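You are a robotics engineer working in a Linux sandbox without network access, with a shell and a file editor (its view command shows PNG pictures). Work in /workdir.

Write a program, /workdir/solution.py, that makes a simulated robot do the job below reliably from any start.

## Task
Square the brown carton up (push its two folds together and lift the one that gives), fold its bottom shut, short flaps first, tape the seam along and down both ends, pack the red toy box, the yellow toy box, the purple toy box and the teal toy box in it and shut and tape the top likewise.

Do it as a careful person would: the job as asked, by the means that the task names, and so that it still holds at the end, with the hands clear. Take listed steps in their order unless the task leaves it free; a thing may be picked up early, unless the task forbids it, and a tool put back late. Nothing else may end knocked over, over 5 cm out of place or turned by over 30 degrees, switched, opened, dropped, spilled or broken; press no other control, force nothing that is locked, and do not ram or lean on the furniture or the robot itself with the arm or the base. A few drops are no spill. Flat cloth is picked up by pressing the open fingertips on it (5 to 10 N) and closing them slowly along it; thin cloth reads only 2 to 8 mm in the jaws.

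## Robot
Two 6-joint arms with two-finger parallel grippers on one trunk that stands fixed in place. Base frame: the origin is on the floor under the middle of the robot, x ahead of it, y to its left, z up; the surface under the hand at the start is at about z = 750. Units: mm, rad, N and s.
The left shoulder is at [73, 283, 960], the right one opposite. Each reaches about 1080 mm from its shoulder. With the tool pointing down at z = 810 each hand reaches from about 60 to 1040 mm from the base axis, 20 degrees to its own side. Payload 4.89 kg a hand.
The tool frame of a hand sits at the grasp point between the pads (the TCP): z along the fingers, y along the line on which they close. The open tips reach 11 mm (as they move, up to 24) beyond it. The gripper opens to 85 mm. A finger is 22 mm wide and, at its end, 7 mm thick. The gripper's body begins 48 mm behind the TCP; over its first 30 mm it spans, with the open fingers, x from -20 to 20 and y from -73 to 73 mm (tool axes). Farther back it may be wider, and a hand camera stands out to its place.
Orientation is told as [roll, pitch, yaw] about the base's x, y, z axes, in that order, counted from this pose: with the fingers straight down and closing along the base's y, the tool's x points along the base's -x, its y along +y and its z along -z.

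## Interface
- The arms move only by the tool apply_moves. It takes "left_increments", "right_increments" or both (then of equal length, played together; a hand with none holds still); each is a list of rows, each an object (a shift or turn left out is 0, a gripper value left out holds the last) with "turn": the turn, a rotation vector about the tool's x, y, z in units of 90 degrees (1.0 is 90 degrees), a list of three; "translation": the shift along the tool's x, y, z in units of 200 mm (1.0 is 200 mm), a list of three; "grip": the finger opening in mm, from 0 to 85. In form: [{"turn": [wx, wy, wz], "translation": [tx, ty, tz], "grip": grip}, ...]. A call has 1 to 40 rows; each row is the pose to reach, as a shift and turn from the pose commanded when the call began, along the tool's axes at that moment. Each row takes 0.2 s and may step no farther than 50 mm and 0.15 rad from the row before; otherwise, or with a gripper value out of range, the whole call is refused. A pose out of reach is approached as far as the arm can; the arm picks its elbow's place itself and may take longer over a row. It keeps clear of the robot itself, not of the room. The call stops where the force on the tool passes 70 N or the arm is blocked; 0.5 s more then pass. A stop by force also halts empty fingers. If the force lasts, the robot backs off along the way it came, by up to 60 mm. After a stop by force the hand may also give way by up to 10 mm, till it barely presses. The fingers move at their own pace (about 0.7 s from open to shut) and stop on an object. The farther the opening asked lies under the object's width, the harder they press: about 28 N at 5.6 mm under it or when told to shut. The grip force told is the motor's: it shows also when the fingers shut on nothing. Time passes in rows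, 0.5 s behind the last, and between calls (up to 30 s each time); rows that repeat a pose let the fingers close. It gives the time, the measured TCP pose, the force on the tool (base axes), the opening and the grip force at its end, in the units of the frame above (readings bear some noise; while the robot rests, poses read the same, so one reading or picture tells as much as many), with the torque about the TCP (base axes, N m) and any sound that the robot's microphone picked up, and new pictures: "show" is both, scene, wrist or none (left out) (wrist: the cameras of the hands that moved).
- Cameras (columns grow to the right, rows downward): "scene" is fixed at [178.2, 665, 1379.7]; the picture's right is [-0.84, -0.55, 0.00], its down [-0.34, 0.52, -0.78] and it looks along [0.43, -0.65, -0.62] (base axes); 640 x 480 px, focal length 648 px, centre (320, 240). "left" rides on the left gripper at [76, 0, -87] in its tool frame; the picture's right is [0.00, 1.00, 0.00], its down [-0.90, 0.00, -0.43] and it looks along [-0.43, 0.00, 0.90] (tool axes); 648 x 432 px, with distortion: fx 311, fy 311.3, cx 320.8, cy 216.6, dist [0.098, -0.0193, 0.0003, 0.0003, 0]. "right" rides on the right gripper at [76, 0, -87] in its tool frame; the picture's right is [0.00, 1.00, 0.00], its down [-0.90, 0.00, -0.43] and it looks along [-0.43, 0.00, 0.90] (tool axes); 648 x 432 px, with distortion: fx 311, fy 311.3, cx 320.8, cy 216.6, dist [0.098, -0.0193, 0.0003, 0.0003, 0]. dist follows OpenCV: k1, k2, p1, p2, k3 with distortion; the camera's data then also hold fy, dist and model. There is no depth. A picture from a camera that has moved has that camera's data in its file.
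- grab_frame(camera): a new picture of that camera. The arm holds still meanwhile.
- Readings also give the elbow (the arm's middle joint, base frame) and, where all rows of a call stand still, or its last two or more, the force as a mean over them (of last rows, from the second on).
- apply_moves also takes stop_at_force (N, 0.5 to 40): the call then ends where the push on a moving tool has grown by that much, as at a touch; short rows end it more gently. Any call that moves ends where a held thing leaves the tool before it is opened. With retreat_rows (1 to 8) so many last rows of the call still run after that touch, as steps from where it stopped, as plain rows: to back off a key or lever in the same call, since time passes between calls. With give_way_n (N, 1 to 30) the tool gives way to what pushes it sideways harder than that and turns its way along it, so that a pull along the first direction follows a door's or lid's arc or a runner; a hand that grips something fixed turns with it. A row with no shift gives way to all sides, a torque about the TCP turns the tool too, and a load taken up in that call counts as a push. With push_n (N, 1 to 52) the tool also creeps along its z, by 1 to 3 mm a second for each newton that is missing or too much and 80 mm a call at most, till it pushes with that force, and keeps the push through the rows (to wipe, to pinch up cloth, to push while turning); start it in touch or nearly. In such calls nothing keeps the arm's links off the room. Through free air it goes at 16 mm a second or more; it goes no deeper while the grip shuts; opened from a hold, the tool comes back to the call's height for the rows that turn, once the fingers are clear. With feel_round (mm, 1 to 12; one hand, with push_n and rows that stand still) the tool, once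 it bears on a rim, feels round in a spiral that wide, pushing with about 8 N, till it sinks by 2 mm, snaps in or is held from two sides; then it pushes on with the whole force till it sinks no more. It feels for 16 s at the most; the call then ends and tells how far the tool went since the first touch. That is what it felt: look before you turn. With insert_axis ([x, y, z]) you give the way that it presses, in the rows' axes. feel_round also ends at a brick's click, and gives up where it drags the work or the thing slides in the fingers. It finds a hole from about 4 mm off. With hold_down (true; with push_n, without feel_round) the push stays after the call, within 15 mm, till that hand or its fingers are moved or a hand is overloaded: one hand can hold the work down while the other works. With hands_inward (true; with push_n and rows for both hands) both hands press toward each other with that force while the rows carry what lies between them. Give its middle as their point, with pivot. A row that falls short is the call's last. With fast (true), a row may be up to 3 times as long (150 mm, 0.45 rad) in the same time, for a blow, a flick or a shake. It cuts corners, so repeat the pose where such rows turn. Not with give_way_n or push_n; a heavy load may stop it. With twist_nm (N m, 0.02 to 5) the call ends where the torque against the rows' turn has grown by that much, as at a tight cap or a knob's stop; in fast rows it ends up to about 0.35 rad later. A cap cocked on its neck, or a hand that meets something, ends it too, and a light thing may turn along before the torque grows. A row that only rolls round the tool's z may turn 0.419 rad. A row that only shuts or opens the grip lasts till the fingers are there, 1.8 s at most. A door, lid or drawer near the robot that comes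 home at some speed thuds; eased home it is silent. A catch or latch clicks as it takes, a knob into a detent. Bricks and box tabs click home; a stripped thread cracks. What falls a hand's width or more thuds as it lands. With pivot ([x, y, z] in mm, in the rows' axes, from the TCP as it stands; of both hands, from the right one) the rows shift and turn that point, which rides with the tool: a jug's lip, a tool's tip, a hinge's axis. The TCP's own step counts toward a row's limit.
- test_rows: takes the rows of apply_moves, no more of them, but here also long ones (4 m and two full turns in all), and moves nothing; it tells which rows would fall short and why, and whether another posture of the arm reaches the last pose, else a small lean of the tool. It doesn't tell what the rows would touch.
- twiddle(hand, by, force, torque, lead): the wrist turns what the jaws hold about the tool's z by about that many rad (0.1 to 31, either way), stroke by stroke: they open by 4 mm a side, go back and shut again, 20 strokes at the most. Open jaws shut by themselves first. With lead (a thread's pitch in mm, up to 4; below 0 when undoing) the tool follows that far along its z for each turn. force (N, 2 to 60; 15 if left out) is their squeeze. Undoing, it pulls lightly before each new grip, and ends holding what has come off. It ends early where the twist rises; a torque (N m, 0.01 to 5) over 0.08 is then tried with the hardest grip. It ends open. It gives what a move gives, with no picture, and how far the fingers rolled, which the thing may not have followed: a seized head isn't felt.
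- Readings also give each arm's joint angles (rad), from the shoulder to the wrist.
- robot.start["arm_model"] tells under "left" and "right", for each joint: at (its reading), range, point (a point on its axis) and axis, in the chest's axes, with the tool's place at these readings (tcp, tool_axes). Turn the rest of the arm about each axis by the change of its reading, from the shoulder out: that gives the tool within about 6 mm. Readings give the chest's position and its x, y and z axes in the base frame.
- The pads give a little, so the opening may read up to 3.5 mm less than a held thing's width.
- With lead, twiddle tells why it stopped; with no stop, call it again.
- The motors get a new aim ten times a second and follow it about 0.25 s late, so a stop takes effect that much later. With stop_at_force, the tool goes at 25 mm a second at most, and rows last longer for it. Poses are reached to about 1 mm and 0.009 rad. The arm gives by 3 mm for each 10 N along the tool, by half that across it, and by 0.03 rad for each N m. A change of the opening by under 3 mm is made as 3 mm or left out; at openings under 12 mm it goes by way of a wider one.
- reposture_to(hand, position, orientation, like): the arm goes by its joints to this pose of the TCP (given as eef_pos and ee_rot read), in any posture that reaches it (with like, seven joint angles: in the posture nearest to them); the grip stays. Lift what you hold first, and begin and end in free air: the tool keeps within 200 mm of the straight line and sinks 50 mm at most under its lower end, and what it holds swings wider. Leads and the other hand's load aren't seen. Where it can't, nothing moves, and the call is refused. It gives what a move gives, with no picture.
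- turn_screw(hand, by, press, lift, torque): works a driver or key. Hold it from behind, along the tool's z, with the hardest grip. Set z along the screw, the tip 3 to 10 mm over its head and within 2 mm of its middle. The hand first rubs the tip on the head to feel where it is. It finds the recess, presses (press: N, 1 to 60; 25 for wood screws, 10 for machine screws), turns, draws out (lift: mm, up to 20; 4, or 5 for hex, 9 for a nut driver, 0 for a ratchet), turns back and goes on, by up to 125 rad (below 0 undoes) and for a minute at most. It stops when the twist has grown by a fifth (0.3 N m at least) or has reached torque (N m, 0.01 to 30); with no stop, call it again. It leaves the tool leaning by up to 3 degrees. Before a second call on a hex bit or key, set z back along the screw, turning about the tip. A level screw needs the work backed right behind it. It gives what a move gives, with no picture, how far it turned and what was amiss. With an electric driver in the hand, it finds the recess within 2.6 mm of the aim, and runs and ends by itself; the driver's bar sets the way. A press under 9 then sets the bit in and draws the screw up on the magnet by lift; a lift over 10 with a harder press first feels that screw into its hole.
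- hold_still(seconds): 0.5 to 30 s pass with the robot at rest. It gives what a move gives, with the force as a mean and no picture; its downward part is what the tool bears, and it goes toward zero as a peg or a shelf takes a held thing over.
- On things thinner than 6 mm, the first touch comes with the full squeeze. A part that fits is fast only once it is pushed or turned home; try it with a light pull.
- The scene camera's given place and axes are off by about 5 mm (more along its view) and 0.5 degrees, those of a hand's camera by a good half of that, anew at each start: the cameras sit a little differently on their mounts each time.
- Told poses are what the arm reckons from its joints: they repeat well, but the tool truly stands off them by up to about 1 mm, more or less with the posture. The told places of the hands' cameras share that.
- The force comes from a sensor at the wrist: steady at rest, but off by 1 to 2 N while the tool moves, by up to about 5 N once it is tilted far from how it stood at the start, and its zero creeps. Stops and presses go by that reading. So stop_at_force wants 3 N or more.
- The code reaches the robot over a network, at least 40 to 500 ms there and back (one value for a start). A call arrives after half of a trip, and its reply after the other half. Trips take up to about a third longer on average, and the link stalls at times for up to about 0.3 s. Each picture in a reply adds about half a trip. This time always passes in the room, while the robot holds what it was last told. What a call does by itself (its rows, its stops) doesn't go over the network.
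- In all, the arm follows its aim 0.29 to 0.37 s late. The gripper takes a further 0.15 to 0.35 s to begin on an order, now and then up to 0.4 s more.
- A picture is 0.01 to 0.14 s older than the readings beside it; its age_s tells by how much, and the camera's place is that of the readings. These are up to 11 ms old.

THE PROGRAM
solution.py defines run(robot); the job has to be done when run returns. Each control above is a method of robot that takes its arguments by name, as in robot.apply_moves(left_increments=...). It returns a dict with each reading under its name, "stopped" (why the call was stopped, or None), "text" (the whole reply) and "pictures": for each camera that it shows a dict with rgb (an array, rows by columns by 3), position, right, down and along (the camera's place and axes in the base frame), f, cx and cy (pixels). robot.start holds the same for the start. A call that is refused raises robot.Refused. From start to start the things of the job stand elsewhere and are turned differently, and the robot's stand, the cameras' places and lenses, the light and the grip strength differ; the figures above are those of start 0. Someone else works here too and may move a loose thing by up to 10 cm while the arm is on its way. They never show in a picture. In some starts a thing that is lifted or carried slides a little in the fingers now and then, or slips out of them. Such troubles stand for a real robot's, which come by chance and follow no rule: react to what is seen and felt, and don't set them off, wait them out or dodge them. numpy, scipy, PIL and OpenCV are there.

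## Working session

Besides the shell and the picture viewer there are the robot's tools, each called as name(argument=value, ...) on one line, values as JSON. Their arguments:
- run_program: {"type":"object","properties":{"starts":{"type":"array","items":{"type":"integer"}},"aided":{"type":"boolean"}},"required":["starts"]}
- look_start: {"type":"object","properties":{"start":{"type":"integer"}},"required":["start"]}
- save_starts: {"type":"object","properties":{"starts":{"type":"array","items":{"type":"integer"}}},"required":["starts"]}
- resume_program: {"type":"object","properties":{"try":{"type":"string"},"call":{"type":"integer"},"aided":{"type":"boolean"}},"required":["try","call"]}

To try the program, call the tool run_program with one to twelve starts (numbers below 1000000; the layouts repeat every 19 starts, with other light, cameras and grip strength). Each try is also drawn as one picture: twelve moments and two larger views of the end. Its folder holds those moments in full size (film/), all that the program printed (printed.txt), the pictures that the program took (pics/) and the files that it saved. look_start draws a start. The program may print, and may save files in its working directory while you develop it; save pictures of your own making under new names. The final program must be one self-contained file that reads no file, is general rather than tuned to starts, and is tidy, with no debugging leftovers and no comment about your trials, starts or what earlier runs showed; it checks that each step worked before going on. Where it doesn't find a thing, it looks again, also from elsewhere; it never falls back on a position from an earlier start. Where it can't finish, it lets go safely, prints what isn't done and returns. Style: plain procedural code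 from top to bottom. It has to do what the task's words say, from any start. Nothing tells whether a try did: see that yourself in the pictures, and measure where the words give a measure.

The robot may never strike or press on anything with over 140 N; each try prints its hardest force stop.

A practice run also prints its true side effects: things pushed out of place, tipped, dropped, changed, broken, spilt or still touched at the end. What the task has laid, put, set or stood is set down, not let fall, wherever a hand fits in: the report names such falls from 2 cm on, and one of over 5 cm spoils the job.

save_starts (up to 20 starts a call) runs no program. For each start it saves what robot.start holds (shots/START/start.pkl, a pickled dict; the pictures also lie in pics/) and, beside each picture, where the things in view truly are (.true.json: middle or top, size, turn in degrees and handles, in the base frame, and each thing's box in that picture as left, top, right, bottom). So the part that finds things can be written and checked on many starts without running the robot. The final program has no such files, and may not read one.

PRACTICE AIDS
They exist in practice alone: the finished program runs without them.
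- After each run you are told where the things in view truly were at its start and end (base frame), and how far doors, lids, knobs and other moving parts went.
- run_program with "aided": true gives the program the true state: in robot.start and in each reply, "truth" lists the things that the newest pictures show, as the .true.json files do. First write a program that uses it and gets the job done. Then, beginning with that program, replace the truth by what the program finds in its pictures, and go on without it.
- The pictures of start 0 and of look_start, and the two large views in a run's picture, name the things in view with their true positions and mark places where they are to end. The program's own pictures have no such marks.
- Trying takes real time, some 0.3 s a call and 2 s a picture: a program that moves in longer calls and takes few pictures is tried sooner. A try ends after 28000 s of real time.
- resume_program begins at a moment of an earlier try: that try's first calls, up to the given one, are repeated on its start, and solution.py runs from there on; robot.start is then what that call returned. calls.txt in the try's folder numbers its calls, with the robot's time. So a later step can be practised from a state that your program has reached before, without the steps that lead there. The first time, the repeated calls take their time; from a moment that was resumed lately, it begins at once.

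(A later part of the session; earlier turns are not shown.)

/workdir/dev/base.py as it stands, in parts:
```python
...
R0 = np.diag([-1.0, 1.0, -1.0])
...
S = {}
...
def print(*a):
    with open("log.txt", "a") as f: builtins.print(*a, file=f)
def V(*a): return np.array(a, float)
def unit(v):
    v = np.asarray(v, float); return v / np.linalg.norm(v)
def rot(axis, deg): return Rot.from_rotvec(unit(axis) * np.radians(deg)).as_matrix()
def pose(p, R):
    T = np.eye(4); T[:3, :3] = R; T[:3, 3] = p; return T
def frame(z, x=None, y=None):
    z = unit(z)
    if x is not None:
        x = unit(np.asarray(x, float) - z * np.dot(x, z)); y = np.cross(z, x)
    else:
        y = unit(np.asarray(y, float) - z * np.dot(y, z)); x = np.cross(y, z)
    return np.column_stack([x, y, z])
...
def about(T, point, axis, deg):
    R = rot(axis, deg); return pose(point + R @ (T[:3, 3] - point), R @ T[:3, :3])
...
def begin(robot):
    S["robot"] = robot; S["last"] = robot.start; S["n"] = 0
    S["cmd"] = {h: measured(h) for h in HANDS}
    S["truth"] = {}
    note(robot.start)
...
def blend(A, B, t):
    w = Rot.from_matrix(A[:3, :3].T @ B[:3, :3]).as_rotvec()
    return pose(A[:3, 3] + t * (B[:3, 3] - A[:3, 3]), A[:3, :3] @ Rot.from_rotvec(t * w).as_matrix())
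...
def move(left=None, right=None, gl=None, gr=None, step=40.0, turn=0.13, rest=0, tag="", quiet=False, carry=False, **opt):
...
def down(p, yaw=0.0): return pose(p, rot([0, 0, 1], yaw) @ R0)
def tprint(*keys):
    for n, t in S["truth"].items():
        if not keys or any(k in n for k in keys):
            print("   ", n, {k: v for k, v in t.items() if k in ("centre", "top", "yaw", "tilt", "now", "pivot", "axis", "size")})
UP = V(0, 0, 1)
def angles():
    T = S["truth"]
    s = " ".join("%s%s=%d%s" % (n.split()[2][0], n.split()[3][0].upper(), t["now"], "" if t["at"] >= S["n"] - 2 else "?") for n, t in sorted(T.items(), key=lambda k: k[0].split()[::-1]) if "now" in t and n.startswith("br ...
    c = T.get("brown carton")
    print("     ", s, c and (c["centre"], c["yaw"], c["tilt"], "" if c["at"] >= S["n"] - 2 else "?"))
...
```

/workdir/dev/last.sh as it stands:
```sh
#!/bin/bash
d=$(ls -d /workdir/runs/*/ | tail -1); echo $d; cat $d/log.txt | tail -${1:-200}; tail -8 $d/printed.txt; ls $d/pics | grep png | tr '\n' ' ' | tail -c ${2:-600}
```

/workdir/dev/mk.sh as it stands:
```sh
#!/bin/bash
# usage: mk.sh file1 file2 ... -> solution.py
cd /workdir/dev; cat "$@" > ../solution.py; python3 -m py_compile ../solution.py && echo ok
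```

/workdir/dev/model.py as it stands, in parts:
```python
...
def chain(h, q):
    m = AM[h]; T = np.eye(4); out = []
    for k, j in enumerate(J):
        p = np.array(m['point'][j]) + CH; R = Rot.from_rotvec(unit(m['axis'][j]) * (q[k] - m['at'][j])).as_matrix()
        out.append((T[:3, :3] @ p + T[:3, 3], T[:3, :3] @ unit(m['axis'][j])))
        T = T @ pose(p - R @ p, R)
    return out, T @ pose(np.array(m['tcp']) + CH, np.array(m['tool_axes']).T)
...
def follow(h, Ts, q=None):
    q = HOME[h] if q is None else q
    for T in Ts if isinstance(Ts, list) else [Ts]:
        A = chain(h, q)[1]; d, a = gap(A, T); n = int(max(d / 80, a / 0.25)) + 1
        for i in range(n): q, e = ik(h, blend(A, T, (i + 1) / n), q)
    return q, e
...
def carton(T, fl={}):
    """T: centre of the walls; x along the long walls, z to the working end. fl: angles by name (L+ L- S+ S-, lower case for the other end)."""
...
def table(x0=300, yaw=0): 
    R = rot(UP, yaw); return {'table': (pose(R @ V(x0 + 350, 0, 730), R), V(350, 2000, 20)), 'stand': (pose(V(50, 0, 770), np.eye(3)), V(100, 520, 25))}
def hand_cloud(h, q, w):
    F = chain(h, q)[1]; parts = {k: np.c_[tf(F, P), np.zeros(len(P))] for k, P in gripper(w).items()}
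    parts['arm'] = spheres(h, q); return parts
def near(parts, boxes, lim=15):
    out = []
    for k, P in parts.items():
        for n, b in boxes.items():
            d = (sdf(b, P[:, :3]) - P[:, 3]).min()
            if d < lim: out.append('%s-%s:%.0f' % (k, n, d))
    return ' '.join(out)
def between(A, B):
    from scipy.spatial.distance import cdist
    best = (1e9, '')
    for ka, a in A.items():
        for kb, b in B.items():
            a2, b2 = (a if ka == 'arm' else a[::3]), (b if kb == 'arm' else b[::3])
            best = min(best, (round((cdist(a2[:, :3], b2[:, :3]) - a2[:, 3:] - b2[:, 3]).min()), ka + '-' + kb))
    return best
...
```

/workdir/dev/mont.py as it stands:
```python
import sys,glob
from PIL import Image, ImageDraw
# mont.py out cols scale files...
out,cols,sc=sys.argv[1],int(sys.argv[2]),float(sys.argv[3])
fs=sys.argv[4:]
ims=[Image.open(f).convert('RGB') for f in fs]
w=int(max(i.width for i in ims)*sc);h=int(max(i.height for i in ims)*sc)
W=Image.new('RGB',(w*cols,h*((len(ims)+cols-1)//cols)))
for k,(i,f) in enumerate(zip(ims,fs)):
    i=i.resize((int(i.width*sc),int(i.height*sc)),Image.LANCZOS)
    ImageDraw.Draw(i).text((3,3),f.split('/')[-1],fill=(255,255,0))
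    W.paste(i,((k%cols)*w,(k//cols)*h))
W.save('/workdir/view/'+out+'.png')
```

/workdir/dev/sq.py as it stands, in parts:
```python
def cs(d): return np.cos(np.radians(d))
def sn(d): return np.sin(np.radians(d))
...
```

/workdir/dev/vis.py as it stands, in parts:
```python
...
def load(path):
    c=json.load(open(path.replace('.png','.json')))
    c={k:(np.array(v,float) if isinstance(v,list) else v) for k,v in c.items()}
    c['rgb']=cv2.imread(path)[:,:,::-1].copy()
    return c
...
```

resume_program(try="015_start1", call=5, aided=true)

```text
start 1: the program ran to its end; ended at 51 s after 14 calls; force stops 0; side effects: carton gun is still touched; picture: runs/018_start1/film.png
truly, at the start (base frame, mm): brown carton middle [487.0, -160.0, 752.0], turned -90.0 degrees; red toy box middle [440.0, 224.0, 770.0], turned -95.0 degrees; brown carton inside top [442.0, -160.0, 828.0], turned -90.0 degrees; yellow toy box middle [604.0, 19.0, 770.0], turned 106.0 degrees; purple toy box middle [596.0, 206.0, 770.0], turned 90.0 degrees; teal toy box middle [382.0, 90.0, 770.0], turned 116.0 degrees; leaflet middle [821.0, -235.0, 883.0], turned -90.0 degrees; brown carton back top flap middle [576.0, -310.0, 761.0], turned to 0.0 degrees (shut 90.0, open 0.0); brown carton back wall middle [487.0, -310.0, 761.0], turned to 178.0 degrees (shut 90.0, open 0.0); brown carton front top flap middle [576.0, -160.0, 752.0], turned to 0.0 degrees (shut 90.0, open 0.0); brown carton left top flap middle [572.0, -125.0, 758.0], turned to 0.0 degrees (shut 90.0, open 0.0); brown carton back bottom flap middle [398.0, -310.0, 761.0], turned to 0.0 degrees (shut 90.0, open 0.0); brown carton left wall middle [487.0, -125.0, 758.0], turned to 2.0 degrees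 (shut 90.0, open 0.0); red tape gun middle [516.0, -571.0, 779.0], turned 10.0 degrees; brown carton front bottom flap middle [398.0, -160.0, 752.0], turned to 0.0 degrees (shut 90.0, open 0.0); brown carton left bottom flap middle [402.0, -125.0, 758.0], turned to 0.0 degrees (shut 90.0, open 0.0)
truly, at the end (base frame, mm): brown carton middle [482.0, -162.0, 752.0], turned -90.0 degrees; red toy box middle [440.0, 224.0, 770.0], turned -95.0 degrees; brown carton inside top [437.0, -162.0, 828.0], turned -90.0 degrees; yellow toy box middle [604.0, 19.0, 770.0], turned 106.0 degrees; purple toy box middle [596.0, 206.0, 770.0], turned 90.0 degrees; teal toy box middle [382.0, 90.0, 770.0], turned 116.0 degrees; red tape gun middle [545.0, -127.0, 914.0], turned -176.0 degrees; brown carton left wall middle [482.0, -127.0, 758.0], turned to 2.0 degrees (shut 90.0, open 0.0); brown carton left top flap middle [567.0, -127.0, 758.0], turned to 0.3 degrees (shut 90.0, open 0.0); brown carton front top flap middle [571.0, -162.0, 752.0], turned to 0.0 degrees (shut 90.0, open 0.0); brown carton left bottom flap middle [397.0, -127.0, 758.0], turned to 0.0 degrees (shut 90.0, open 0.0); brown carton front bottom flap middle [393.0, -162.0, 752.0], turned to 0.1 degrees (shut 90.0, open 0.0); brown carton back top flap middle [570.0, -312.0, 761.0], turned to 0.0 degrees (shut 90.0, open 0.0); brown carton back wall middle [481.0, -312.0, 761.0], turned to 178.0 degrees (shut 90.0, open 0.0); leaflet middle [821.0, -235.0, 883.0], turned -90.0 degrees; brown carton back bottom flap middle [392.0, -312.0, 761.0], turned to 0.0 degrees (shut 90.0, open 0.0)
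truly, parts that move: brown carton back top flap turns from 90 (shut) to 0 (open) degrees: 0 at the start, 0 to 0 on the way, 0 at the end; brown carton back wall turns from 90 (shut) to 0 (open) degrees: 178 at the start, 178 to 178 on the way, 178 at the end; brown carton front top flap turns from 90 (shut) to 0 (open) degrees: 0 at the start, -0.2 to 0.1 on the way, 0 at the end; brown carton left top flap turns from 90 (shut) to 0 (open) degrees: 0 at the start, 0 to 0.8 on the way, 0.3 at the end; brown carton back bottom flap turns from 90 (shut) to 0 (open) degrees: 0 at the start, 0 to 0 on the way, 0 at the end; brown carton left wall turns from 90 (shut) to 0 (open) degrees: 2 at the start, 2 to 2 on the way, 2 at the end; brown carton front bottom flap turns from 90 (shut) to 0 (open) degrees: 0 at the start, 0 to 0.1 on the way, 0.1 at the end; brown carton left bottom flap turns from 90 (shut) to 0 (open) degrees: 0 at the start, 0 to 0 on the way, 0 at the end
```

```bash
/workdir/dev/last.sh 60 100; cd /workdir; d=$(ls -d runs/*/ | tail -1); python3 dev/mont.py m1 3 0.65 $(ls $d/pics/*left.png | tail -5)
```

```text
/workdir/runs/018_start1/
#1 t=20.4 turned | L 519,-11,876 e0.5/0.2 F0.6,-1.5,0.5 w85.1 | R 542,-120,1042 e0.6/0.5 F-1.4,-1.1,-5.5 w22.0
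      gun centre in expected frame [-0.4  0.7 -0.9] handle [-93.5 -17.8  -0.3] M [0.32, -0.08, -0.15] gf 24.7 
#2 t=25.0 touch | R 543,-120,985 e0.0/0.0 F-1.2,-1.0,-3.5 w22.0 STOP: stopped in row 17 (right hand): touch
      gun centre in expected frame [-0.4  0.1 -0.5] handle [-93.5 -17.4   0.2] M [0.25, -0.04, -0.15] gf 24.8 
h 3.3446872132485623
#3 t=28.1 press | R 544,-121,984 e7.3/0.2 F0.3,0.5,15.7 w22.0
      gun centre in expected frame [-0.4 -0.2 -0. ] handle [-93.5 -16.9  -0.2] M [0.21, 0.13, -0.17] gf 24.2 
#4 t=31.0 pull | R 494,-121,984 e7.4/0.3 F1.1,0.1,13.7 w22.0
      gun centre in expected frame [-0.4  0.4 -0.4] handle [-93.4 -17.3  -0. ] M [0.11, 0.09, -0.09] gf 24.4 
#6 t=34.8 lift | R 532,-120,1001 e0.6/0.2 F-1.7,-0.9,-5.9 w22.0
      gun centre in expected frame [-0.4  0.1  0.4] handle [-93.4 -17.9   0.6] M [0.35, -0.11, -0.19] gf 25.0 
#8 t=39.0 tilt | R 681,-120,900 e5.4/0.8 F2.7,1.3,12.3 w22.0
      gun centre in expected frame [-0.7 -0.8  2. ] handle [-94.5 -17.   -1.3] M [0.39, 0.43, -0.32] gf 24.9 
#9 t=42.3 press | R 684,-122,893 e12.4/2.1 F10.1,0.0,30.5 w23.2
      gun centre in expected frame [-2.5 -4.2  2.5] handle [-96.5 -16.4  -2.4] M [0.84, 1.21, -0.25] gf 24.7 
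#11 t=47.6 pull | R 552,-121,955 e1.1/0.1 F-0.8,-1.2,-4.9 w22.0
      gun centre in expected frame [-3.7 -0.8  1. ] handle [-96.9 -16.6  -1.9] M [0.33, -0.08, -0.09] gf 25.0 
#13 t=50.4 lift | R 552,-121,982 e1.0/0.2 F-1.1,-1.5,-5.9 w22.0
      gun centre in expected frame [-3.7 -1.1  1. ] handle [-97.8 -17.1  -1.9] M [0.4, -0.12, -0.14] gf 25.4 
ft.png 008_right.png 008_scene.png 013_left.png 016_left.png 020_left.png 023_left.png 025_left.png 
```

View /workdir/view/m1.png

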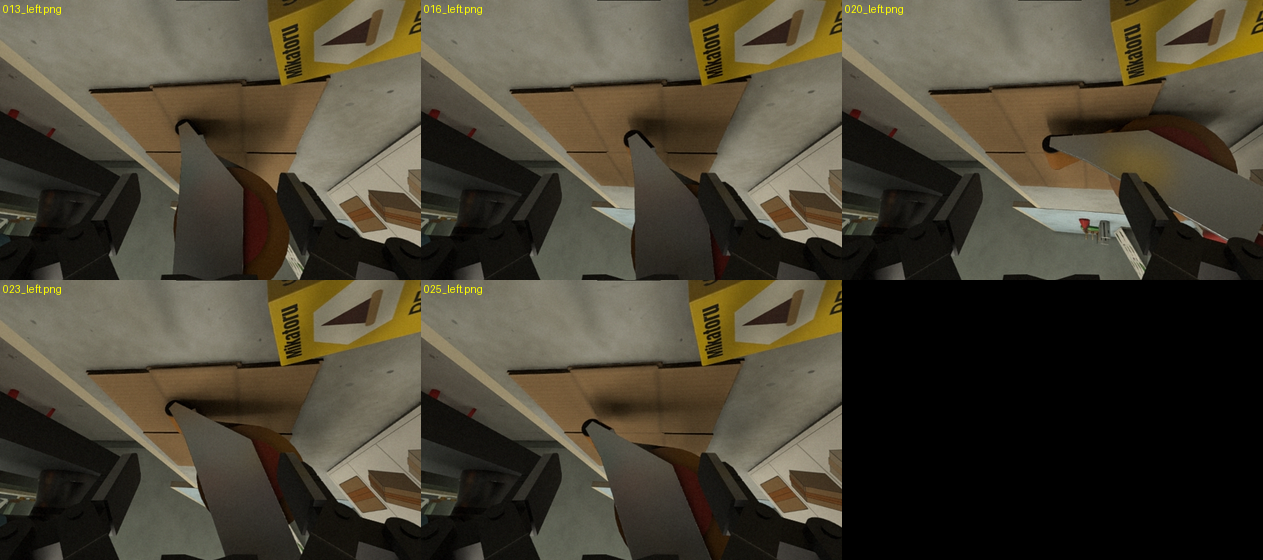

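```bash
cd /workdir/dev; cat > e12.py <<'EOF'
import pickle
def rows_for(h, Ts):
    C = S["cmd"][h]; inc = []
    for T in Ts:
        D = np.linalg.inv(C) @ T
        inc.append({"translation": (D[:3, 3] / 200).tolist(), "turn": (Rot.from_matrix(D[:3, :3]).as_rotvec() / (np.pi / 2)).tolist()})
    return inc
def run(robot):
    begin(robot)
    move(left=down(V(500, 600, 1100)), right=down(V(560, -420, 1000)))
    rng = np.random.default_rng(0); out = []
    for k in range(400):
        az = rng.uniform(-50, 85); d = rot(UP, az) @ V(1, 0, 0)
        tilt = rng.uniform(0, 80); ta = rng.uniform(0, 360)
        R = rot(rot(UP, ta) @ V(1, 0, 0), tilt) @ rot(UP, rng.uniform(-70, 70) + az * 0.5) @ R0
        z = rng.uniform(900, 1250)
        Ts = [pose(V(60, -420, z) + d * r + 242 * R[:, 2], R) for r in (520, 140)]
        r = robot.test_rows(right_increments=rows_for("right", Ts))
        out.append((Ts, r["text"]))
        if k < 6: print(r["text"][:600], [k for k in r])
    pickle.dump((out, S["last"]["right_joint angles"]), open("probe.pkl", "wb"))
EOF
./mk.sh base.py e12.py
```

```text
ok
```

run_program(starts=[1], aided=true)

```text
start 1: the program ran to its end; ended at 128 s after 401 calls; force stops 0; side effects: none; picture: runs/019_start1/film.png
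truly, at the start (base frame, mm): brown carton middle [487.0, -160.0, 752.0], turned -90.0 degrees; red toy box middle [440.0, 224.0, 770.0], turned -95.0 degrees; brown carton inside top [442.0, -160.0, 828.0], turned -90.0 degrees; yellow toy box middle [604.0, 19.0, 770.0], turned 106.0 degrees; purple toy box middle [596.0, 206.0, 770.0], turned 90.0 degrees; teal toy box middle [382.0, 90.0, 770.0], turned 116.0 degrees; leaflet middle [821.0, -235.0, 883.0], turned -90.0 degrees; brown carton back top flap middle [576.0, -310.0, 761.0], turned to 0.0 degrees (shut 90.0, open 0.0); brown carton back wall middle [487.0, -310.0, 761.0], turned to 178.0 degrees (shut 90.0, open 0.0); brown carton front top flap middle [576.0, -160.0, 752.0], turned to 0.0 degrees (shut 90.0, open 0.0); brown carton left top flap middle [572.0, -125.0, 758.0], turned to 0.0 degrees (shut 90.0, open 0.0); brown carton back bottom flap middle [398.0, -310.0, 761.0], turned to 0.0 degrees (shut 90.0, open 0.0); brown carton left wall middle [487.0, -125.0, 758.0], turned to 2.0 degrees (shut 90.0, open 0.0); red tape gun middle [516.0, -571.0, 779.0], turned 10.0 degrees; brown carton front bottom flap middle [398.0, -160.0, 752.0], turned to 0.0 degrees (shut 90.0, open 0.0); brown carton left bottom flap middle [402.0, -125.0, 758.0], turned to 0.0 degrees (shut 90.0, open 0.0)
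truly, at the end (base frame, mm): brown carton middle [487.0, -160.0, 752.0], turned -90.0 degrees; red toy box middle [440.0, 224.0, 770.0], turned -95.0 degrees; brown carton inside top [442.0, -160.0, 828.0], turned -90.0 degrees; yellow toy box middle [604.0, 19.0, 770.0], turned 106.0 degrees; purple toy box middle [596.0, 206.0, 770.0], turned 90.0 degrees; teal toy box middle [382.0, 90.0, 770.0], turned 116.0 degrees; brown carton back top flap middle [576.0, -310.0, 761.0], turned to 0.0 degrees (shut 90.0, open 0.0); red tape gun middle [516.0, -571.0, 779.0], turned 10.0 degrees; brown carton back wall middle [487.0, -310.0, 761.0], turned to 178.0 degrees (shut 90.0, open 0.0); brown carton back bottom flap middle [398.0, -310.0, 761.0], turned to 0.0 degrees (shut 90.0, open 0.0); leaflet middle [821.0, -235.0, 883.0], turned -90.0 degrees; brown carton front top flap middle [576.0, -160.0, 752.0], turned to 0.0 degrees (shut 90.0, open 0.0); brown carton left top flap middle [572.0, -125.0, 758.0], turned to 0.0 degrees (shut 90.0, open 0.0); brown carton left wall middle [487.0, -125.0, 758.0], turned to 2.0 degrees (shut 90.0, open 0.0); brown carton front bottom flap middle [398.0, -160.0, 752.0], turned to 0.0 degrees (shut 90.0, open 0.0); brown carton left bottom flap middle [402.0, -125.0, 758.0], turned to 0.0 degrees (shut 90.0, open 0.0)
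truly, parts that move: brown carton back top flap turns from 90 (shut) to 0 (open) degrees: 0 at the start, 0 to 0 on the way, 0 at the end; brown carton back wall turns from 90 (shut) to 0 (open) degrees: 178 at the start, 178 to 178 on the way, 178 at the end; brown carton front top flap turns from 90 (shut) to 0 (open) degrees: 0 at the start, 0 to 0 on the way, 0 at the end; brown carton left top flap turns from 90 (shut) to 0 (open) degrees: 0 at the start, 0 to 0 on the way, 0 at the end; brown carton back bottom flap turns from 90 (shut) to 0 (open) degrees: 0 at the start, 0 to 0 on the way, 0 at the end; brown carton left wall turns from 90 (shut) to 0 (open) degrees: 2 at the start, 2 to 2 on the way, 2 at the end; brown carton front bottom flap turns from 90 (shut) to 0 (open) degrees: 0 at the start, 0 to 0 on the way, 0 at the end; brown carton left bottom flap turns from 90 (shut) to 0 (open) degrees: 0 at the start, 0 to 0 on the way, 0 at the end
```

```bash
/workdir/dev/last.sh 60 100
```

```text
/workdir/runs/019_start1/
#1 t=2.8  | L 500,600,1100 e0.4/0.2 F0.6,-0.5,-0.2 w85.1 | R 560,-421,1000 e0.7/0.3 F-0.1,0.3,0.6 w85.1
right hand would fall short: row 2 (row 2: the arm would meet the robot's body; short by 73.0 mm and 0.0 rad; no clear posture reaches the last pose from here; it does with the tool turned by [-0.401, -0.332, -0.087] rad about the base axes) ['stopped', 'text', 'right hand would fall short', 'truth', 'pictures']
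every row is in reach ['stopped', 'text', 'every row is in reach', 'truth', 'pictures']
right hand would fall short: row 2 (row 2: the arm would meet the robot's body; short by 59.0 mm and 0.0 rad; no clear posture reaches the last pose from here; it does with the tool turned by [-0.419, 0.297, 0.0] rad about the base axes) ['stopped', 'text', 'right hand would fall short', 'truth', 'pictures']
right hand would fall short: row 2 (row 2: the arm would meet the robot's body; short by 86.0 mm and 0.0 rad; no clear posture reaches the last pose from here; it does with the tool turned by [0.017, 0.105, -0.244] rad about the base axes) ['stopped', 'text', 'right hand would fall short', 'truth', 'pictures']
right hand would fall short: row 2 (row 2: the arm would meet the robot's body; short by 65.0 mm and 0.0 rad; no clear posture reaches the last pose from here; it does with the tool turned by [0.035, 0.524, -0.035] rad about the base axes) ['stopped', 'text', 'right hand would fall short', 'truth', 'pictures']
right hand would fall short: row 2 (row 2: the arm would meet the robot's body; short by 56.0 mm and 0.0 rad; no clear posture reaches the last pose from here; it does with the tool turned by [-0.506, 0.087, 0.105] rad about the base axes) ['stopped', 'text', 'right hand would fall short', 'truth', 'pictures']
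000_left.png 000_right.png 000_scene.png 
```

```bash
cd /workdir/dev; cat > p2.py <<'EOF'
from model import *
import re
out,q0=pickle.load(open('../runs/019_start1/probe.pkl','rb')); q0=np.array(q0)[J]
rows=[]
from collections import Counter
cnt=Counter()
for Ts,t in out:
    m=re.search(r'row (\d): ([^;]*); short by ([\d.]+) mm and ([\d.]+) rad',t)
    cnt[(m.group(1),m.group(2)) if m else t[:30]]+=1
    if m and m.group(1)=='2' and 'body' in m.group(2) and float(m.group(4))<0.02:
        s=float(m.group(3)); T=blend(Ts[1],Ts[0],s/380)
        q,e=follow('right',[Ts[0],T],q0)
        wc=T[:3,3]-242*T[:3,2]
        rows.append(np.r_[380-s,np.hypot(wc[0]-60,wc[1]+420),wc,np.degrees(q),e*1000,T[:3,2]*100])
print(cnt)
rows=np.array(rows); rows=rows[np.argsort(-rows[:,1])]
np.set_printoptions(precision=0,suppress=True,linewidth=200)
print(len(rows)); print(rows[:40,1:]); print(rows[40::12,1:])
pickle.dump(rows,open('probe_rows.pkl','wb'))
EOF
python3 p2.py
```

```text
Counter({('2', "the arm would meet the robot's body"): 365, 'every row is in reach': 14, ('1', "the arm would meet the robot's body"): 11, ('1', 'the arm would meet the other arm'): 8, ('2', 'joint 4 at its end (1 is at the shoulder)'): 1, ('2', "the arm can't take that pose from this posture"): 1})
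365
[[ 505.  386. -805. 1228.  -65.    6.  112.  134.  160.  -68.    0.  -82.  -48.  -32.]
 [ 502.  159.   72. 1018.   63.   25.  124.  151.   93.   62.    0.    7.    2. -100.]
 [ 501.  185.   65. 1039.   60.   24.  123.  160.   59.   37.    0.  -36.   43.  -83.]
 [ 487.  307.   -0. 1004.   44.   19.  123.  116.   51.  -62.    0.  -69.   22.  -69.]
 [ 458.  282.  -20.  973.   44.   26.  131.  152.   77.  -51.    0.  -22.   11.  -97.]
 [ 449.  312.  -49.  915.   38.   30.  132.  139.   58.   36.    0.  -59.   21.  -78.]
 [ 432.  391. -142.  913.   22.   25.  125.   79.   70.  -82.    0.  -95.   -1.  -31.]
 [ 431.  319.  -75. 1002.   35.   14.  133.  123.   52.   16.    0.  -62.   32.  -72.]
 [ 388.  230.  -71.  938.   44.   28.  142.  166.  113.   33.    0.   21.  -34.  -92.]
 [ 382.  152.  -49.  964.   56.   34.  142.  201.  115.   12.    0.   57.    8.  -82.]
 [ 380.  167.  -55. 1057.   53.    5.  141.  144.   78.  -32.    0.  -19.   10.  -98.]
 [ 364.  396. -561. 1013.  -44.    4.  130.   60.   79.   28.    0.  -54.   80.  -26.]
 [ 364.  179.  -76. 1017.   49.   14.  146.  165.   87.   59.    0.    2.   12.  -99.]
 [ 360.  102.  -62.  990.   61.   30.  145.  207.   30.  -10.    0.  -64.   65.  -42.]
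 [ 355.  378. -577.  902.  -48.   22.  143.  117.  114.   -7.    0.  -75.   24.  -61.]
 [ 355.  181.  -86. 1040.   48.    7.  146.  157.   86.   42.    0.   -1.   11.  -99.]
 [ 352.  331. -645.  908.  -62.   23.  145.  129.  111.  -78.    0.  -59.   34.  -73.]
 [ 351.  205. -100. 1033.   43.    4.  146.  144.   91.   57.    0.   -7.   -8.  -99.]
 [ 346.  147.  -85. 1060.   53.   -5.  132.   62.   90.  -35.    0.  -55.  -71.  -44.]
 [ 345.  242. -127. 1016.   35.    6.  147.  143.   92.  -14.    0.  -12.  -12.  -98.]
 [ 343.  331. -209.  983.   15.    4.  138.   80.   91.   58.    0.  -86.  -24.  -46.]
 [ 340.  397. -466.  906.  -31.   19.  144.  112.  127.  -46.    0.  -85.  -19.  -49.]
 [ 336.  382. -517.  946.  -40.   10.  140.   82.  103.  -20.    0.  -84.   41.  -36.]
 [ 333.  254. -149.  997.   31.    1.  139.   76.  111.   45.    0.  -54.  -73.  -41.]
 [ 330.   89.  -91.  953.   61.   46.  142.  246.  118.   36.    0.   77.   43.  -47.]
 [ 329.  276. -172. 1080.   25.   -9.  130.   48.  117.   38.    0.  -59.  -77.  -26.]
 [ 329.  383. -485. 1131.  -35.  -14.  127.   49.  102.   -6.    0.  -83.   34.  -43.]
 [ 327.  224. -137.  969.   36.   24.  152.  183.   87.  -33.    0.    7.   11.  -99.]
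 [ 324.  279. -659.  938.  -72.   15.  150.  131.  124. -104.    0.  -68.   26.  -69.]
 [ 323.  365. -527. 1100.  -44.  -15.  134.   66.   83.  -55.    0.  -49.   63.  -60.]
 [ 323.  371. -332.  982.   -9.    2.  141.   77.   70.   20.    0.  -79.   47.  -39.]
 [ 321.  162. -116. 1140.   47.  -19.  130.   60.   97.  -45.    0.  -44.  -65.  -62.]
 [ 320.  378. -456. 1126.  -31.  -14.  126.   40.   87.    3.    0.  -79.   55.  -29.]
 [ 320.  157. -115. 1147.   48.  -18.  128.   54.   83.   52.    0.  -64.  -53.  -55.]
 [ 318.  375. -380.  968.  -18.    4.  146.  100.  114.   40.    0.  -79.  -18.  -58.]
 [ 318.  346. -559. 1039.  -51.   -8.  139.   71.   83.  -31.    0.  -45.   74.  -50.]
 [ 317.  251. -167. 1070.   28.  -13.  139.   77.   89.  -29.    0.  -68.  -34.  -65.]
 [ 317.  198. -135. 1071.   39.  -12.  136.   65.  127.   -5.    0.  -15.  -90.  -42.]
 [ 314.  200. -139.  955.   38.   10.  152.  131.  115.   47.    0.   -9.  -62.  -78.]
 [ 311.  313. -240.  935.   10.   16.  153.  137.   45.   12.    0.  -48.   64.  -60.]]
[[ 308.  323. -260. 1032.    5.   -9.  141.   72.   65.    1.    0.  -82.   34.  -45.]
 [ 297.  323. -282. 1125.    1.  -24.  139.   81.   90.  -58.    0.  -56.   -1.  -83.]
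 [ 287.  139. -144. 1014.   46.  -10.  146.   80.   76.  -58.    0.  -73.  -42.  -54.]
 [ 284.  175. -160. 1201.   38.  -26.  124.   37.   81.  -61.    0.  -77.  -41.  -48.]
 [ 280.  255. -621. 1016.  -74.   12.  159.  186.   87.  -19.    0.   13.  -24.  -96.]
 [ 278.  326. -502.  918.  -46.   42.  159.  206.   91.   12.    0.    5.   -7. -100.]
 [ 275.  267. -239. 1107.   12.  -27.  143.   78.  115.  -17.    0.  -46.  -53.  -71.]
 [ 274.  307. -302. 1008.   -4.    3.  160.  161.   91.   52.    0.   -3.   -2. -100.]
 [ 269.  322. -481.  985.  -43.   -6.  147.   69.   54.  -19.    0.  -15.   95.  -26.]
 [ 263.  299. -311. 1042.   -6.   16.  159.  214.   61.   42.    0.   60.   43.  -68.]
 [ 257.  183. -194. 1023.   30.   25.  160.  227.   95.  -72.    0.   62.   26.  -74.]
 [ 254.  215. -219. 1045.   20.  -18.  159.  133.  129.  -43.    0.   12.  -63.  -77.]
 [ 248.  307. -396. 1032.  -27.   25.  160.  235.   29.   -4.    0.   73.   60.  -32.]
 [ 241.  234. -253. 1086.   10.  -26.  159.  138.   75.  -35.    0.    5.   27.  -96.]
 [ 236.  230. -257. 1118.    9.  -20.  159.  172.   78.   16.    0.   49.   29.  -82.]
 [ 234.  294. -425. 1123.  -36.  -20.  159.  176.  120.  -26.    0.   13.  -71.  -69.]
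 [ 226.  229. -570. 1186.  -78.  -45.  141.   76.  130.  -78.    0.  -68.   12.  -72.]
 [ 222.  256. -315. 1072.   -9.   16.  160.  247.  101.   26.    0.   88.  -34.  -33.]
 [ 214.  273. -397. 1106.  -33.  -44.  156.  106.   62.  -58.    0.   18.   45.  -87.]
 [ 208.  241. -522. 1128.  -69.  -44.  159.  129.  101. -105.    0.   -9.  -30.  -95.]
 [ 204.  220. -547. 1156.  -80.  -51.  153.  109.   88.    9.    0.    6.  -10.  -99.]
 [ 199.  176. -258. 1168.   12.  -54.  150.   97.   91.   28.    0.    1.   -2. -100.]
 [ 195.  254. -398. 1162.  -37.  -53.  155.  118.  106.   10.    0.    4.  -38.  -93.]
 [ 189.  238. -484. 1239.  -65.  -52.  148.  133.   22.  -22.    0.   94.   19.  -30.]
 [ 182.  221. -505. 1163.  -75.  -54.  158.  134.  139. -133.    0.  -65.  -51.  -57.]
 [ 176.   93. -247. 1188.   30.  -62.  150.   95.   81.  -64.    0.    4.   20.  -98.]
 [ 165.  215. -364. 1195.  -35.  -67.  148.   86.   49.  -24.    0.   42.   51.  -75.]
 [ 146.  185. -344. 1160.  -35.  -56.  137.    6.   62.  -73.    0.  -43.   88.  -23.]]
```

```bash
cd /workdir/dev; python3 - <<'EOF'
import json,glob
for s in range(19):
    d={}
    for f in glob.glob('/workdir/shots/%d/pics/*.true.json'%s):
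        for t in json.load(open(f))['things']: d[t['name']]=t
    print(s,[(k[:14],d[k]['centre'],d[k].get('yaw')) if k in d else None for k in ('brown carton','red tape gun','leaflet')], [ (k[13:],v['centre']) for k,v in d.items() if k.endswith('wall')] if 'brown carton' not in d else '')
EOF
ls /workdir/shots/4/pics; python3 mont.py m1 2 0.8 /workdir/runs/014_start1/film/*.png 2>/dev/null; ls /workdir/runs/014_start1/film
```

```text
0 [('brown carton', [521.0, -210.0, 752.0], -95.0), ('red tape gun', [516.0, -571.0, 779.0], 10.0), ('leaflet', [856.0, -169.0, 883.0], -85.0)] 
1 [('brown carton', [487.0, -160.0, 752.0], -90.0), ('red tape gun', [516.0, -571.0, 779.0], 10.0), ('leaflet', [821.0, -235.0, 883.0], -90.0)] 
2 [('brown carton', [465.0, -271.0, 752.0], -82.0), None, None] 
3 [('brown carton', [775.0, -152.0, 752.0], -75.0), None, ('leaflet', [926.0, 88.0, 883.0], -56.0)] 
4 [None, ('red tape gun', [416.0, -521.0, 779.0], 10.0), ('leaflet', [739.0, -169.0, 883.0], -93.0)] [('back wall', [458.0, -278.0, 761.0])]
5 [('brown carton', [444.0, -149.0, 752.0], -71.0), None, ('leaflet', [738.0, -251.0, 883.0], -89.0)] 
6 [('brown carton', [510.0, -54.0, 752.0], -92.0), None, ('leaflet', [774.0, -198.0, 883.0], -84.0)] 
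7 [('brown carton', [460.0, -100.0, 752.0], -74.0), ('red tape gun', [466.0, -471.0, 779.0], 10.0), ('leaflet', [756.0, -64.0, 883.0], -82.0)] 
8 [None, None, ('leaflet', [721.0, -185.0, 883.0], -90.0)] [('back wall', [387.0, -260.0, 761.0]), ('left wall', [387.0, -75.0, 758.0]), ('right wall', [387.0, -295.0, 754.0])]
9 [None, None, ('leaflet', [773.0, -161.0, 883.0], -87.0)] [('left wall', [406.0, -38.0, 758.0]), ('back wall', [381.0, -221.0, 761.0]), ('right wall', [376.0, -256.0, 754.0])]
10 [None, ('red tape gun', [416.0, -571.0, 779.0], 10.0), ('leaflet', [675.0, -203.0, 883.0], -75.0)] [('back wall', [365.0, -326.0, 761.0]), ('right wall', [371.0, -361.0, 754.0])]
11 [None, None, ('leaflet', [836.0, -131.0, 883.0], -82.0)] [('back wall', [584.0, -269.0, 761.0]), ('right wall', [589.0, -304.0, 754.0]), ('left wall', [555.0, -87.0, 758.0])]
12 [('brown carton', [434.0, -29.0, 752.0], -69.0), None, ('leaflet', [799.0, -202.0, 883.0], -88.0)] 
13 [None, ('red tape gun', [416.0, -471.0, 779.0], 10.0), ('leaflet', [768.0, -4.0, 883.0], -89.0)] [('back wall', [438.0, -209.0, 761.0]), ('left wall', [405.0, -27.0, 758.0])]
14 [('brown carton', [537.0, -260.0, 752.0], -90.0), None, None] 
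15 [('brown carton', [497.0, -259.0, 752.0], -55.0), None, ('leaflet', [863.0, -187.0, 883.0], -92.0)] 
16 [('brown carton', [737.0, -164.0, 752.0], -41.0), ('red tape gun', [1016.0, -428.0, 779.0], 55.0), ('leaflet', [993.0, 66.0, 883.0], -42.0)] 
17 [('brown carton', [503.0, -231.0, 752.0], -96.0), None, None] 
18 [('brown carton', [446.0, -108.0, 752.0], -101.0), None, ('leaflet', [771.0, -185.0, 883.0], -90.0)] 
000_left.json
000_left.png
000_left.true.json
000_right.json
000_right.png
000_right.true.json
000_scene.json
000_scene.png
000_scene.true.json
00_37s.png
01_43s.png
02_50s.png
03_61s.png
04_64s.png
05_66s.png
06_68s.png
07_70s.png
08_72s.png
09_107s.png
10_108s.png
11_108s.png
```

```bash
cd /workdir/dev; cat >> model.py <<'EOF'
def self_gap(h, q, w=0):
    c, F = chain(h, q); P = hand_cloud(h, q, w); A = P['arm']
    side = unit(c[1][0] - c[0][0]); el_in = c[2][0] + side * 131
    up = np.array([np.r_[c[1][0] + (el_in - c[1][0]) * t, 56] for t in np.linspace(0, 1, 18)] + [np.r_[c[0][0][:2], z, 65] for z in (820, 870, 920, 960, 990)])
    pts = np.vstack([P['pad'][::5], P['fing'][::5], P['body'][::3], P['cam'][::3], A[-14:]])
    from scipy.spatial.distance import cdist
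    d = (cdist(pts[:, :3], up[:, :3]) - pts[:, 3:] - up[:, 3]).min()
    allp = np.vstack([pts, A[20:]])
    mast = (np.hypot(allp[:, 0] + 20, allp[:, 1]) - allp[:, 3] - 90).min()
    return d, mast
def leaflet(c, yaw):
    R = rot(UP, yaw); back = R[:, 1]; bottom = V(c[0], c[1], 750) - back * 96; top = V(c[0], c[1], 1015) + back * 40
    return {'leaf': (pose((bottom + top) / 2, frame(top - bottom, x=R[:, 0])), V(210, 3, 150))}
def check(tag, L, R, boxes, wl=0, wr=0, q=None, lim=12):
    q = q or {}; cl = {}; s = tag
    for h, T, w in (('left', L, wl), ('right', R, wr)):
        if T is None: continue
        q[h], e = follow(h, T, q.get(h)); cl[h] = hand_cloud(h, q[h], w)
        s += ' | %s %s%s self %.0f,%.0f %s' % (h[0], np.degrees(q[h]).round().astype(int).tolist(), ' ERR%.2f' % e if e > 0.003 else '', *self_gap(h, q[h], w), near(cl[h], boxes, lim))
    if len(cl) == 2: s += ' | %s %s' % between(cl['left'], cl['right'])
    print(s); return q, cl
EOF
cat > p3.py <<'EOF'
from model import *
from sq import cs, sn
import sq; sq.np=np
def hands(C,e,lam,roll,half=113):
    h=np.cross(UP,e); out=[]
    for d in (e,-e):
        M=frame(-UP*cs(lam)+d*sn(lam),x=-h); yin=M[:,1]*np.sign(M[:,1]@d)
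        T=pose(C-d*half-24*M[:,2]-7*yin,M); out.append(about(T,C,np.cross(UP,h),roll))
    return out
for (cx,cy,yaw,x0,leaf) in ((489,-250,-90,300,((821,-235),-90)),(370,-250,-90,200,((675,-203),-75)),(400,-120,-90,200,((721,-185),-90))):
  for lam,r0 in ((55,-40),(65,-45),(45,-30)):
    e=rot(UP,yaw)@V(1,0,0); h=np.cross(UP,e); q={}; print(cx,cy,lam,r0)
    for a,z in ((0,828),(45,905),(90,876)):
        C=V(cx,cy,z); L,R=hands(C,e,lam,r0+a)
        T=about(pose(C,frame(-h,x=e)),C,np.cross(UP,h),a); B=carton(T); B.update(table(x0)); B.update(leaflet(*leaf))
        B={k:v for k,v in B.items()}
        q,cl=check(' %d'%a,L,R,B,q=q,lim=8)
EOF
python3 p3.py | sed 's/pad-wallS.:. \?//g'
```

```text
489 -250 55 -40
 0 | l [29, 49, 119, 227, 57, 26] self 203,183 fing-wallS-:6 | r [-47, 17, 141, 119, 34, -90] self 131,351 fing-wallS+:6 | 230 pad-pad
 45 | l [23, 31, 113, 170, 39, 38] self 251,160 fing-wallS-:6 | r [-37, 11, 120, 88, 51, -50] self 227,287 fing-wallS+:6 | 230 pad-pad
 90 | l [20, 38, 99, 117, 23, 33] self 272,200 fing-wallS-:6 | r [-31, 31, 101, 67, 61, -22] self 258,393 fing-wallS+:6 | 230 pad-pad
489 -250 65 -45
 0 | l [25, 56, 115, 237, 46, 25] self 196,223 fing-wallS-:7 arm-table:3 | r [-47, 24, 133, 100, 34, -110] self 171,398 fing-wallS+:7 | 229 pad-pad
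 45 | l [21, 37, 116, 191, 33, 43] self 248,187 fing-wallS-:7 | r [-40, 15, 120, 81, 46, -63] self 219,323 fing-wallS+:7 | 229 pad-pad
 90 | l [19, 40, 108, 151, 17, 50] self 260,211 fing-wallS-:7 | r [-35, 30, 106, 68, 55, -30] self 245,403 fing-wallS+:7 | 229 pad-pad
489 -250 45 -30
 0 | l [31, 41, 119, 208, 65, 30] self 233,144 fing-wallS-:4 | r [-44, 11, 144, 134, 41, -66] self 113,300 fing-wallS+:4 | 229 fing-fing
 45 | l [24, 28, 105, 144, 44, 35] self 266,149 fing-wallS-:5 | r [-32, 11, 115, 89, 60, -36] self 240,274 fing-wallS+:4 | 229 fing-fing
 90 | l [21, 43, 84, 84, 29, 21] self 276,211 fing-wallS-:5 | r [-26, 35, 94, 61, 68, -14] self 264,402 fing-wallS+:4 | 229 fing-fing
370 -250 55 -40
 0 | l [38, 48, 130, 239, 65, 31] self 156,126 fing-wallS-:6 | r [-67, 4, 154, 103, 49, -110] self 63,298 fing-wallS+:6 | 230 pad-pad
 45 | l [29, 25, 127, 184, 42, 46] self 202,124 fing-wallS-:6 | r [-49, -3, 134, 83, 60, -60] self 115,211 fing-wallS+:6 | 225 pad-arm
 90 | l [24, 31, 117, 138, 22, 44] self 233,157 fing-wallS-:6 | r [-38, 19, 120, 73, 68, -25] self 177,344 fing-wallS+:6 | 230 pad-pad
370 -250 65 -45
 0 | l [33, 55, 127, 251, 53, 29] self 149,172 fing-wallS-:7 arm-table:1 | r [-65, 16, 147, 96, 49, -122] self 94,380 fing-wallS+:7 | 229 pad-pad
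 45 | l [28, 33, 130, 208, 37, 51] self 198,146 fing-wallS-:7 | r [-53, 3, 135, 77, 57, -72] self 108,261 fing-wallS+:7 arm-L-:6 | 226 pad-arm
 90 | l [23, 38, 124, 178, 18, 65] self 214,178 fing-wallS-:7 | r [-44, 19, 124, 73, 64, -33] self 159,360 fing-wallS+:7 | 229 pad-pad
370 -250 45 -30
 0 | l [41, 38, 131, 219, 72, 36] self 189,92 fing-wallS-:4 | r [-63, -9, 157, 110, 51, -90] self 42,195 fing-wallS+:5 | 223 fing-arm
 45 | l [30, 20, 120, 157, 45, 43] self 225,119 fing-wallS-:5 | r [-41, -4, 131, 85, 66, -44] self 140,193 fing-wallS+:4 | 225 pad-arm
 90 | l [25, 33, 104, 101, 26, 29] self 264,159 fing-wallS-:5 | r [-32, 23, 114, 69, 74, -16] self 191,352 fing-wallS+:4 | 229 fing-fing
400 -120 55 -40
 0 | l [15, 48, 145, 245, 46, 16] self 100,213 fing-wallS-:6 | r [-41, 9, 163, 142, 31, -80] self 1,284 fing-wallS+:6 | 230 pad-pad
 45 | l [11, 13, 138, 161, 36, 19] self 149,158 fing-wallS-:6 | r [-28, -5, 139, 97, 46, -41] self 133,172 fing-wallS+:6 | 230 pad-pad
 90 | l [9, 23, 120, 103, 29, 12] self 224,196 fing-wallS-:6 | r [-22, 19, 122, 78, 53, -17] self 193,294 fing-wallS+:6 | 230 pad-pad
400 -120 65 -45
 0 | l [10, 57, 141, 254, 33, 13] self 104,231 fing-wallS-:7 | r [-42, 16, 156, 119, 29, -103] self 49,329 fing-wallS+:7 | 229 pad-pad
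 45 | l [8, 21, 142, 179, 26, 18] self 128,190 fing-wallS-:7 | r [-32, 0, 140, 91, 40, -56] self 117,203 fing-wallS+:7 | 229 pad-pad
 90 | l [7, 23, 129, 119, 21, 13] self 188,202 fing-wallS-:7 | r [-26, 18, 127, 79, 47, -25] self 168,303 fing-wallS+:7 | 229 pad-pad
400 -120 45 -30
 0 | l [20, 35, 145, 223, 57, 21] self 118,185 fing-wallS-:4 | r [-34, 3, 164, 157, 38, -51] self -7,224 fing-wallS+:4 | 229 fing-fing
 45 | l [14, 10, 129, 138, 43, 20] self 190,147 fing-wallS-:4 | r [-21, -3, 133, 98, 54, -26] self 165,172 fing-wallS+:4 | 229 fing-fing
 90 | l [11, 29, 108, 84, 36, 9] self 259,207 fing-wallS-:4 | r [-16, 24, 113, 72, 60, -9] self 218,307 fing-wallS+:4 | 229 fing-fing
```

```bash
cd /workdir/dev; cat > flip.py <<'EOF'
def clamp_poses(C, e, roll, half, lam=55):
    h = np.cross(UP, e); out = []
    for d in (e, -e):
        M = frame(-UP * cs(lam) + d * sn(lam), x=-h); yin = M[:, 1] * np.sign(M[:, 1] @ d)
        T = pose(C - d * half - 24 * M[:, 2] - 7 * yin, M); out.append(about(T, C, np.cross(UP, h), roll))
    return out
def both(seq, **k):
    return move(left=[p[0] for p in seq], right=[p[1] for p in seq], **k)
def flip(C, e, C2, e2=None, r0=-40, sq=109.5, zmid=910):
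    e2 = e if e2 is None else e2
    both([clamp_poses(C + 150 * UP, e, r0 / 2, 150), clamp_poses(C, e, r0, 135)], gl=0, gr=0, tag="beside")
    both([clamp_poses(C, e, r0, 118), clamp_poses(C, e, r0, sq)], step=5, rest=2, tag="squeeze", show="both"); angles()
    seq = []
    for t in np.linspace(0, 1, 9):
        P = C + (C2 - C) * t; P[2] = max(P[2], zmid - 40 * abs(t - 0.6)) + 0
        seq.append(clamp_poses(P, unit(e + (e2 - e) * t), r0 + 90 * t, sq))
    both(seq[:5], step=15, turn=0.08, rest=2, tag="half", show="both"); angles()
    both(seq[5:] + [clamp_poses(C2 + 5 * UP, e2, r0 + 90, sq)], step=15, turn=0.08, rest=2, tag="turned", show="both"); angles()
    both([clamp_poses(C2 - 1 * UP, e2, r0 + 90, sq)], step=3, rest=2, tag="down")
    both([clamp_poses(C2, e2, r0 + 90, 118), clamp_poses(C2, e2, r0 + 90, 140), clamp_poses(C2 + 180 * UP, e2, 0, 170)], step=20, tag="free", show="both"); angles()
EOF
cat > e13.py <<'EOF'
def run(robot):
    begin(robot)
    e = V(0, -1, 0)
    flip(V(489, -250, 828), e, V(489, -200, 875.5))
    tprint("carton")
EOF
./mk.sh base.py sq.py flip.py e13.py; tail -3 ../runs/014_start1/calls.txt
```

```text
ok
28 107.4 s hold_still
29 107.7 s grab_frame
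30 108.2 s grab_frame
```

resume_program(try="014_start1", call=27, aided=true)

```text
start 1: the program ran to its end; ended at 99 s after 6 calls; force stops 0; side effects: none; picture: runs/020_start1/film.png
truly, at the start (base frame, mm): brown carton middle [487.0, -160.0, 752.0], turned -90.0 degrees; red toy box middle [440.0, 224.0, 770.0], turned -95.0 degrees; brown carton inside top [442.0, -160.0, 828.0], turned -90.0 degrees; yellow toy box middle [604.0, 19.0, 770.0], turned 106.0 degrees; purple toy box middle [596.0, 206.0, 770.0], turned 90.0 degrees; teal toy box middle [382.0, 90.0, 770.0], turned 116.0 degrees; leaflet middle [821.0, -235.0, 883.0], turned -90.0 degrees; brown carton back top flap middle [576.0, -310.0, 761.0], turned to 0.0 degrees (shut 90.0, open 0.0); brown carton back wall middle [487.0, -310.0, 761.0], turned to 178.0 degrees (shut 90.0, open 0.0); brown carton front top flap middle [576.0, -160.0, 752.0], turned to 0.0 degrees (shut 90.0, open 0.0); brown carton left top flap middle [572.0, -125.0, 758.0], turned to 0.0 degrees (shut 90.0, open 0.0); brown carton back bottom flap middle [398.0, -310.0, 761.0], turned to 0.0 degrees (shut 90.0, open 0.0); brown carton left wall middle [487.0, -125.0, 758.0], turned to 2.0 degrees (shut 90.0, open 0.0); red tape gun middle [516.0, -571.0, 779.0], turned 10.0 degrees; brown carton front bottom flap middle [398.0, -160.0, 752.0], turned to 0.0 degrees (shut 90.0, open 0.0); brown carton left bottom flap middle [402.0, -125.0, 758.0], turned to 0.0 degrees (shut 90.0, open 0.0)
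truly, at the end (base frame, mm): brown carton middle [410.0, -197.0, 876.0], turned -89.0 degrees; red toy box middle [450.0, 196.0, 770.0], turned -97.0 degrees; brown carton inside top [487.0, -196.0, 921.0], turned -89.0 degrees; yellow toy box middle [604.0, 19.0, 770.0], turned 106.0 degrees; purple toy box middle [596.0, 206.0, 770.0], turned 90.0 degrees; teal toy box middle [382.0, 90.0, 770.0], turned 116.0 degrees; brown carton right bottom flap middle [489.0, -312.0, 961.0], turned to -0.0 degrees (shut 90.0, open 0.0); brown carton left bottom flap middle [486.0, -88.0, 961.0], turned to 0.0 degrees (shut 90.0, open 0.0); brown carton right wall middle [489.0, -312.0, 876.0], turned to 86.6 degrees (shut 90.0, open 0.0); brown carton left wall middle [486.0, -88.0, 876.0], turned to 86.6 degrees (shut 90.0, open 0.0); brown carton back bottom flap middle [564.0, -203.0, 965.0], turned to 0.0 degrees (shut 90.0, open 0.0); brown carton front bottom flap middle [411.0, -197.0, 965.0], turned to 0.1 degrees (shut 90.0, open 0.0); brown carton back wall middle [564.0, -203.0, 876.0], turned to 93.4 degrees (shut 90.0, open 0.0); brown carton right top flap middle [489.0, -312.0, 792.0], turned to -0.0 degrees (shut 90.0, open 0.0); brown carton left top flap middle [486.0, -88.0, 792.0], turned to 0.0 degrees (shut 90.0, open 0.0); red tape gun middle [516.0, -571.0, 779.0], turned 10.0 degrees
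truly, parts that move: brown carton back top flap turns from 90 (shut) to 0 (open) degrees: 0 at the start, 0 to 0.1 on the way, 0.1 at the end; brown carton back wall turns from 90 (shut) to 0 (open) degrees: 178 at the start, 73.8 to 178 on the way, 93.4 at the end; brown carton front top flap turns from 90 (shut) to 0 (open) degrees: 0 at the start, 0 to 0.1 on the way, 0.1 at the end; brown carton left top flap turns from 90 (shut) to 0 (open) degrees: 0 at the start, 0 to 0 on the way, 0 at the end; brown carton back bottom flap turns from 90 (shut) to 0 (open) degrees: 0 at the start, 0 to 0 on the way, 0 at the end; brown carton left wall turns from 90 (shut) to 0 (open) degrees: 2 at the start, 2 to 106.2 on the way, 86.6 at the end; brown carton front bottom flap turns from 90 (shut) to 0 (open) degrees: 0 at the start, 0 to 0.1 on the way, 0.1 at the end; brown carton left bottom flap turns from 90 (shut) to 0 (open) degrees: 0 at the start, 0 to 0 on the way, 0 at the end
```

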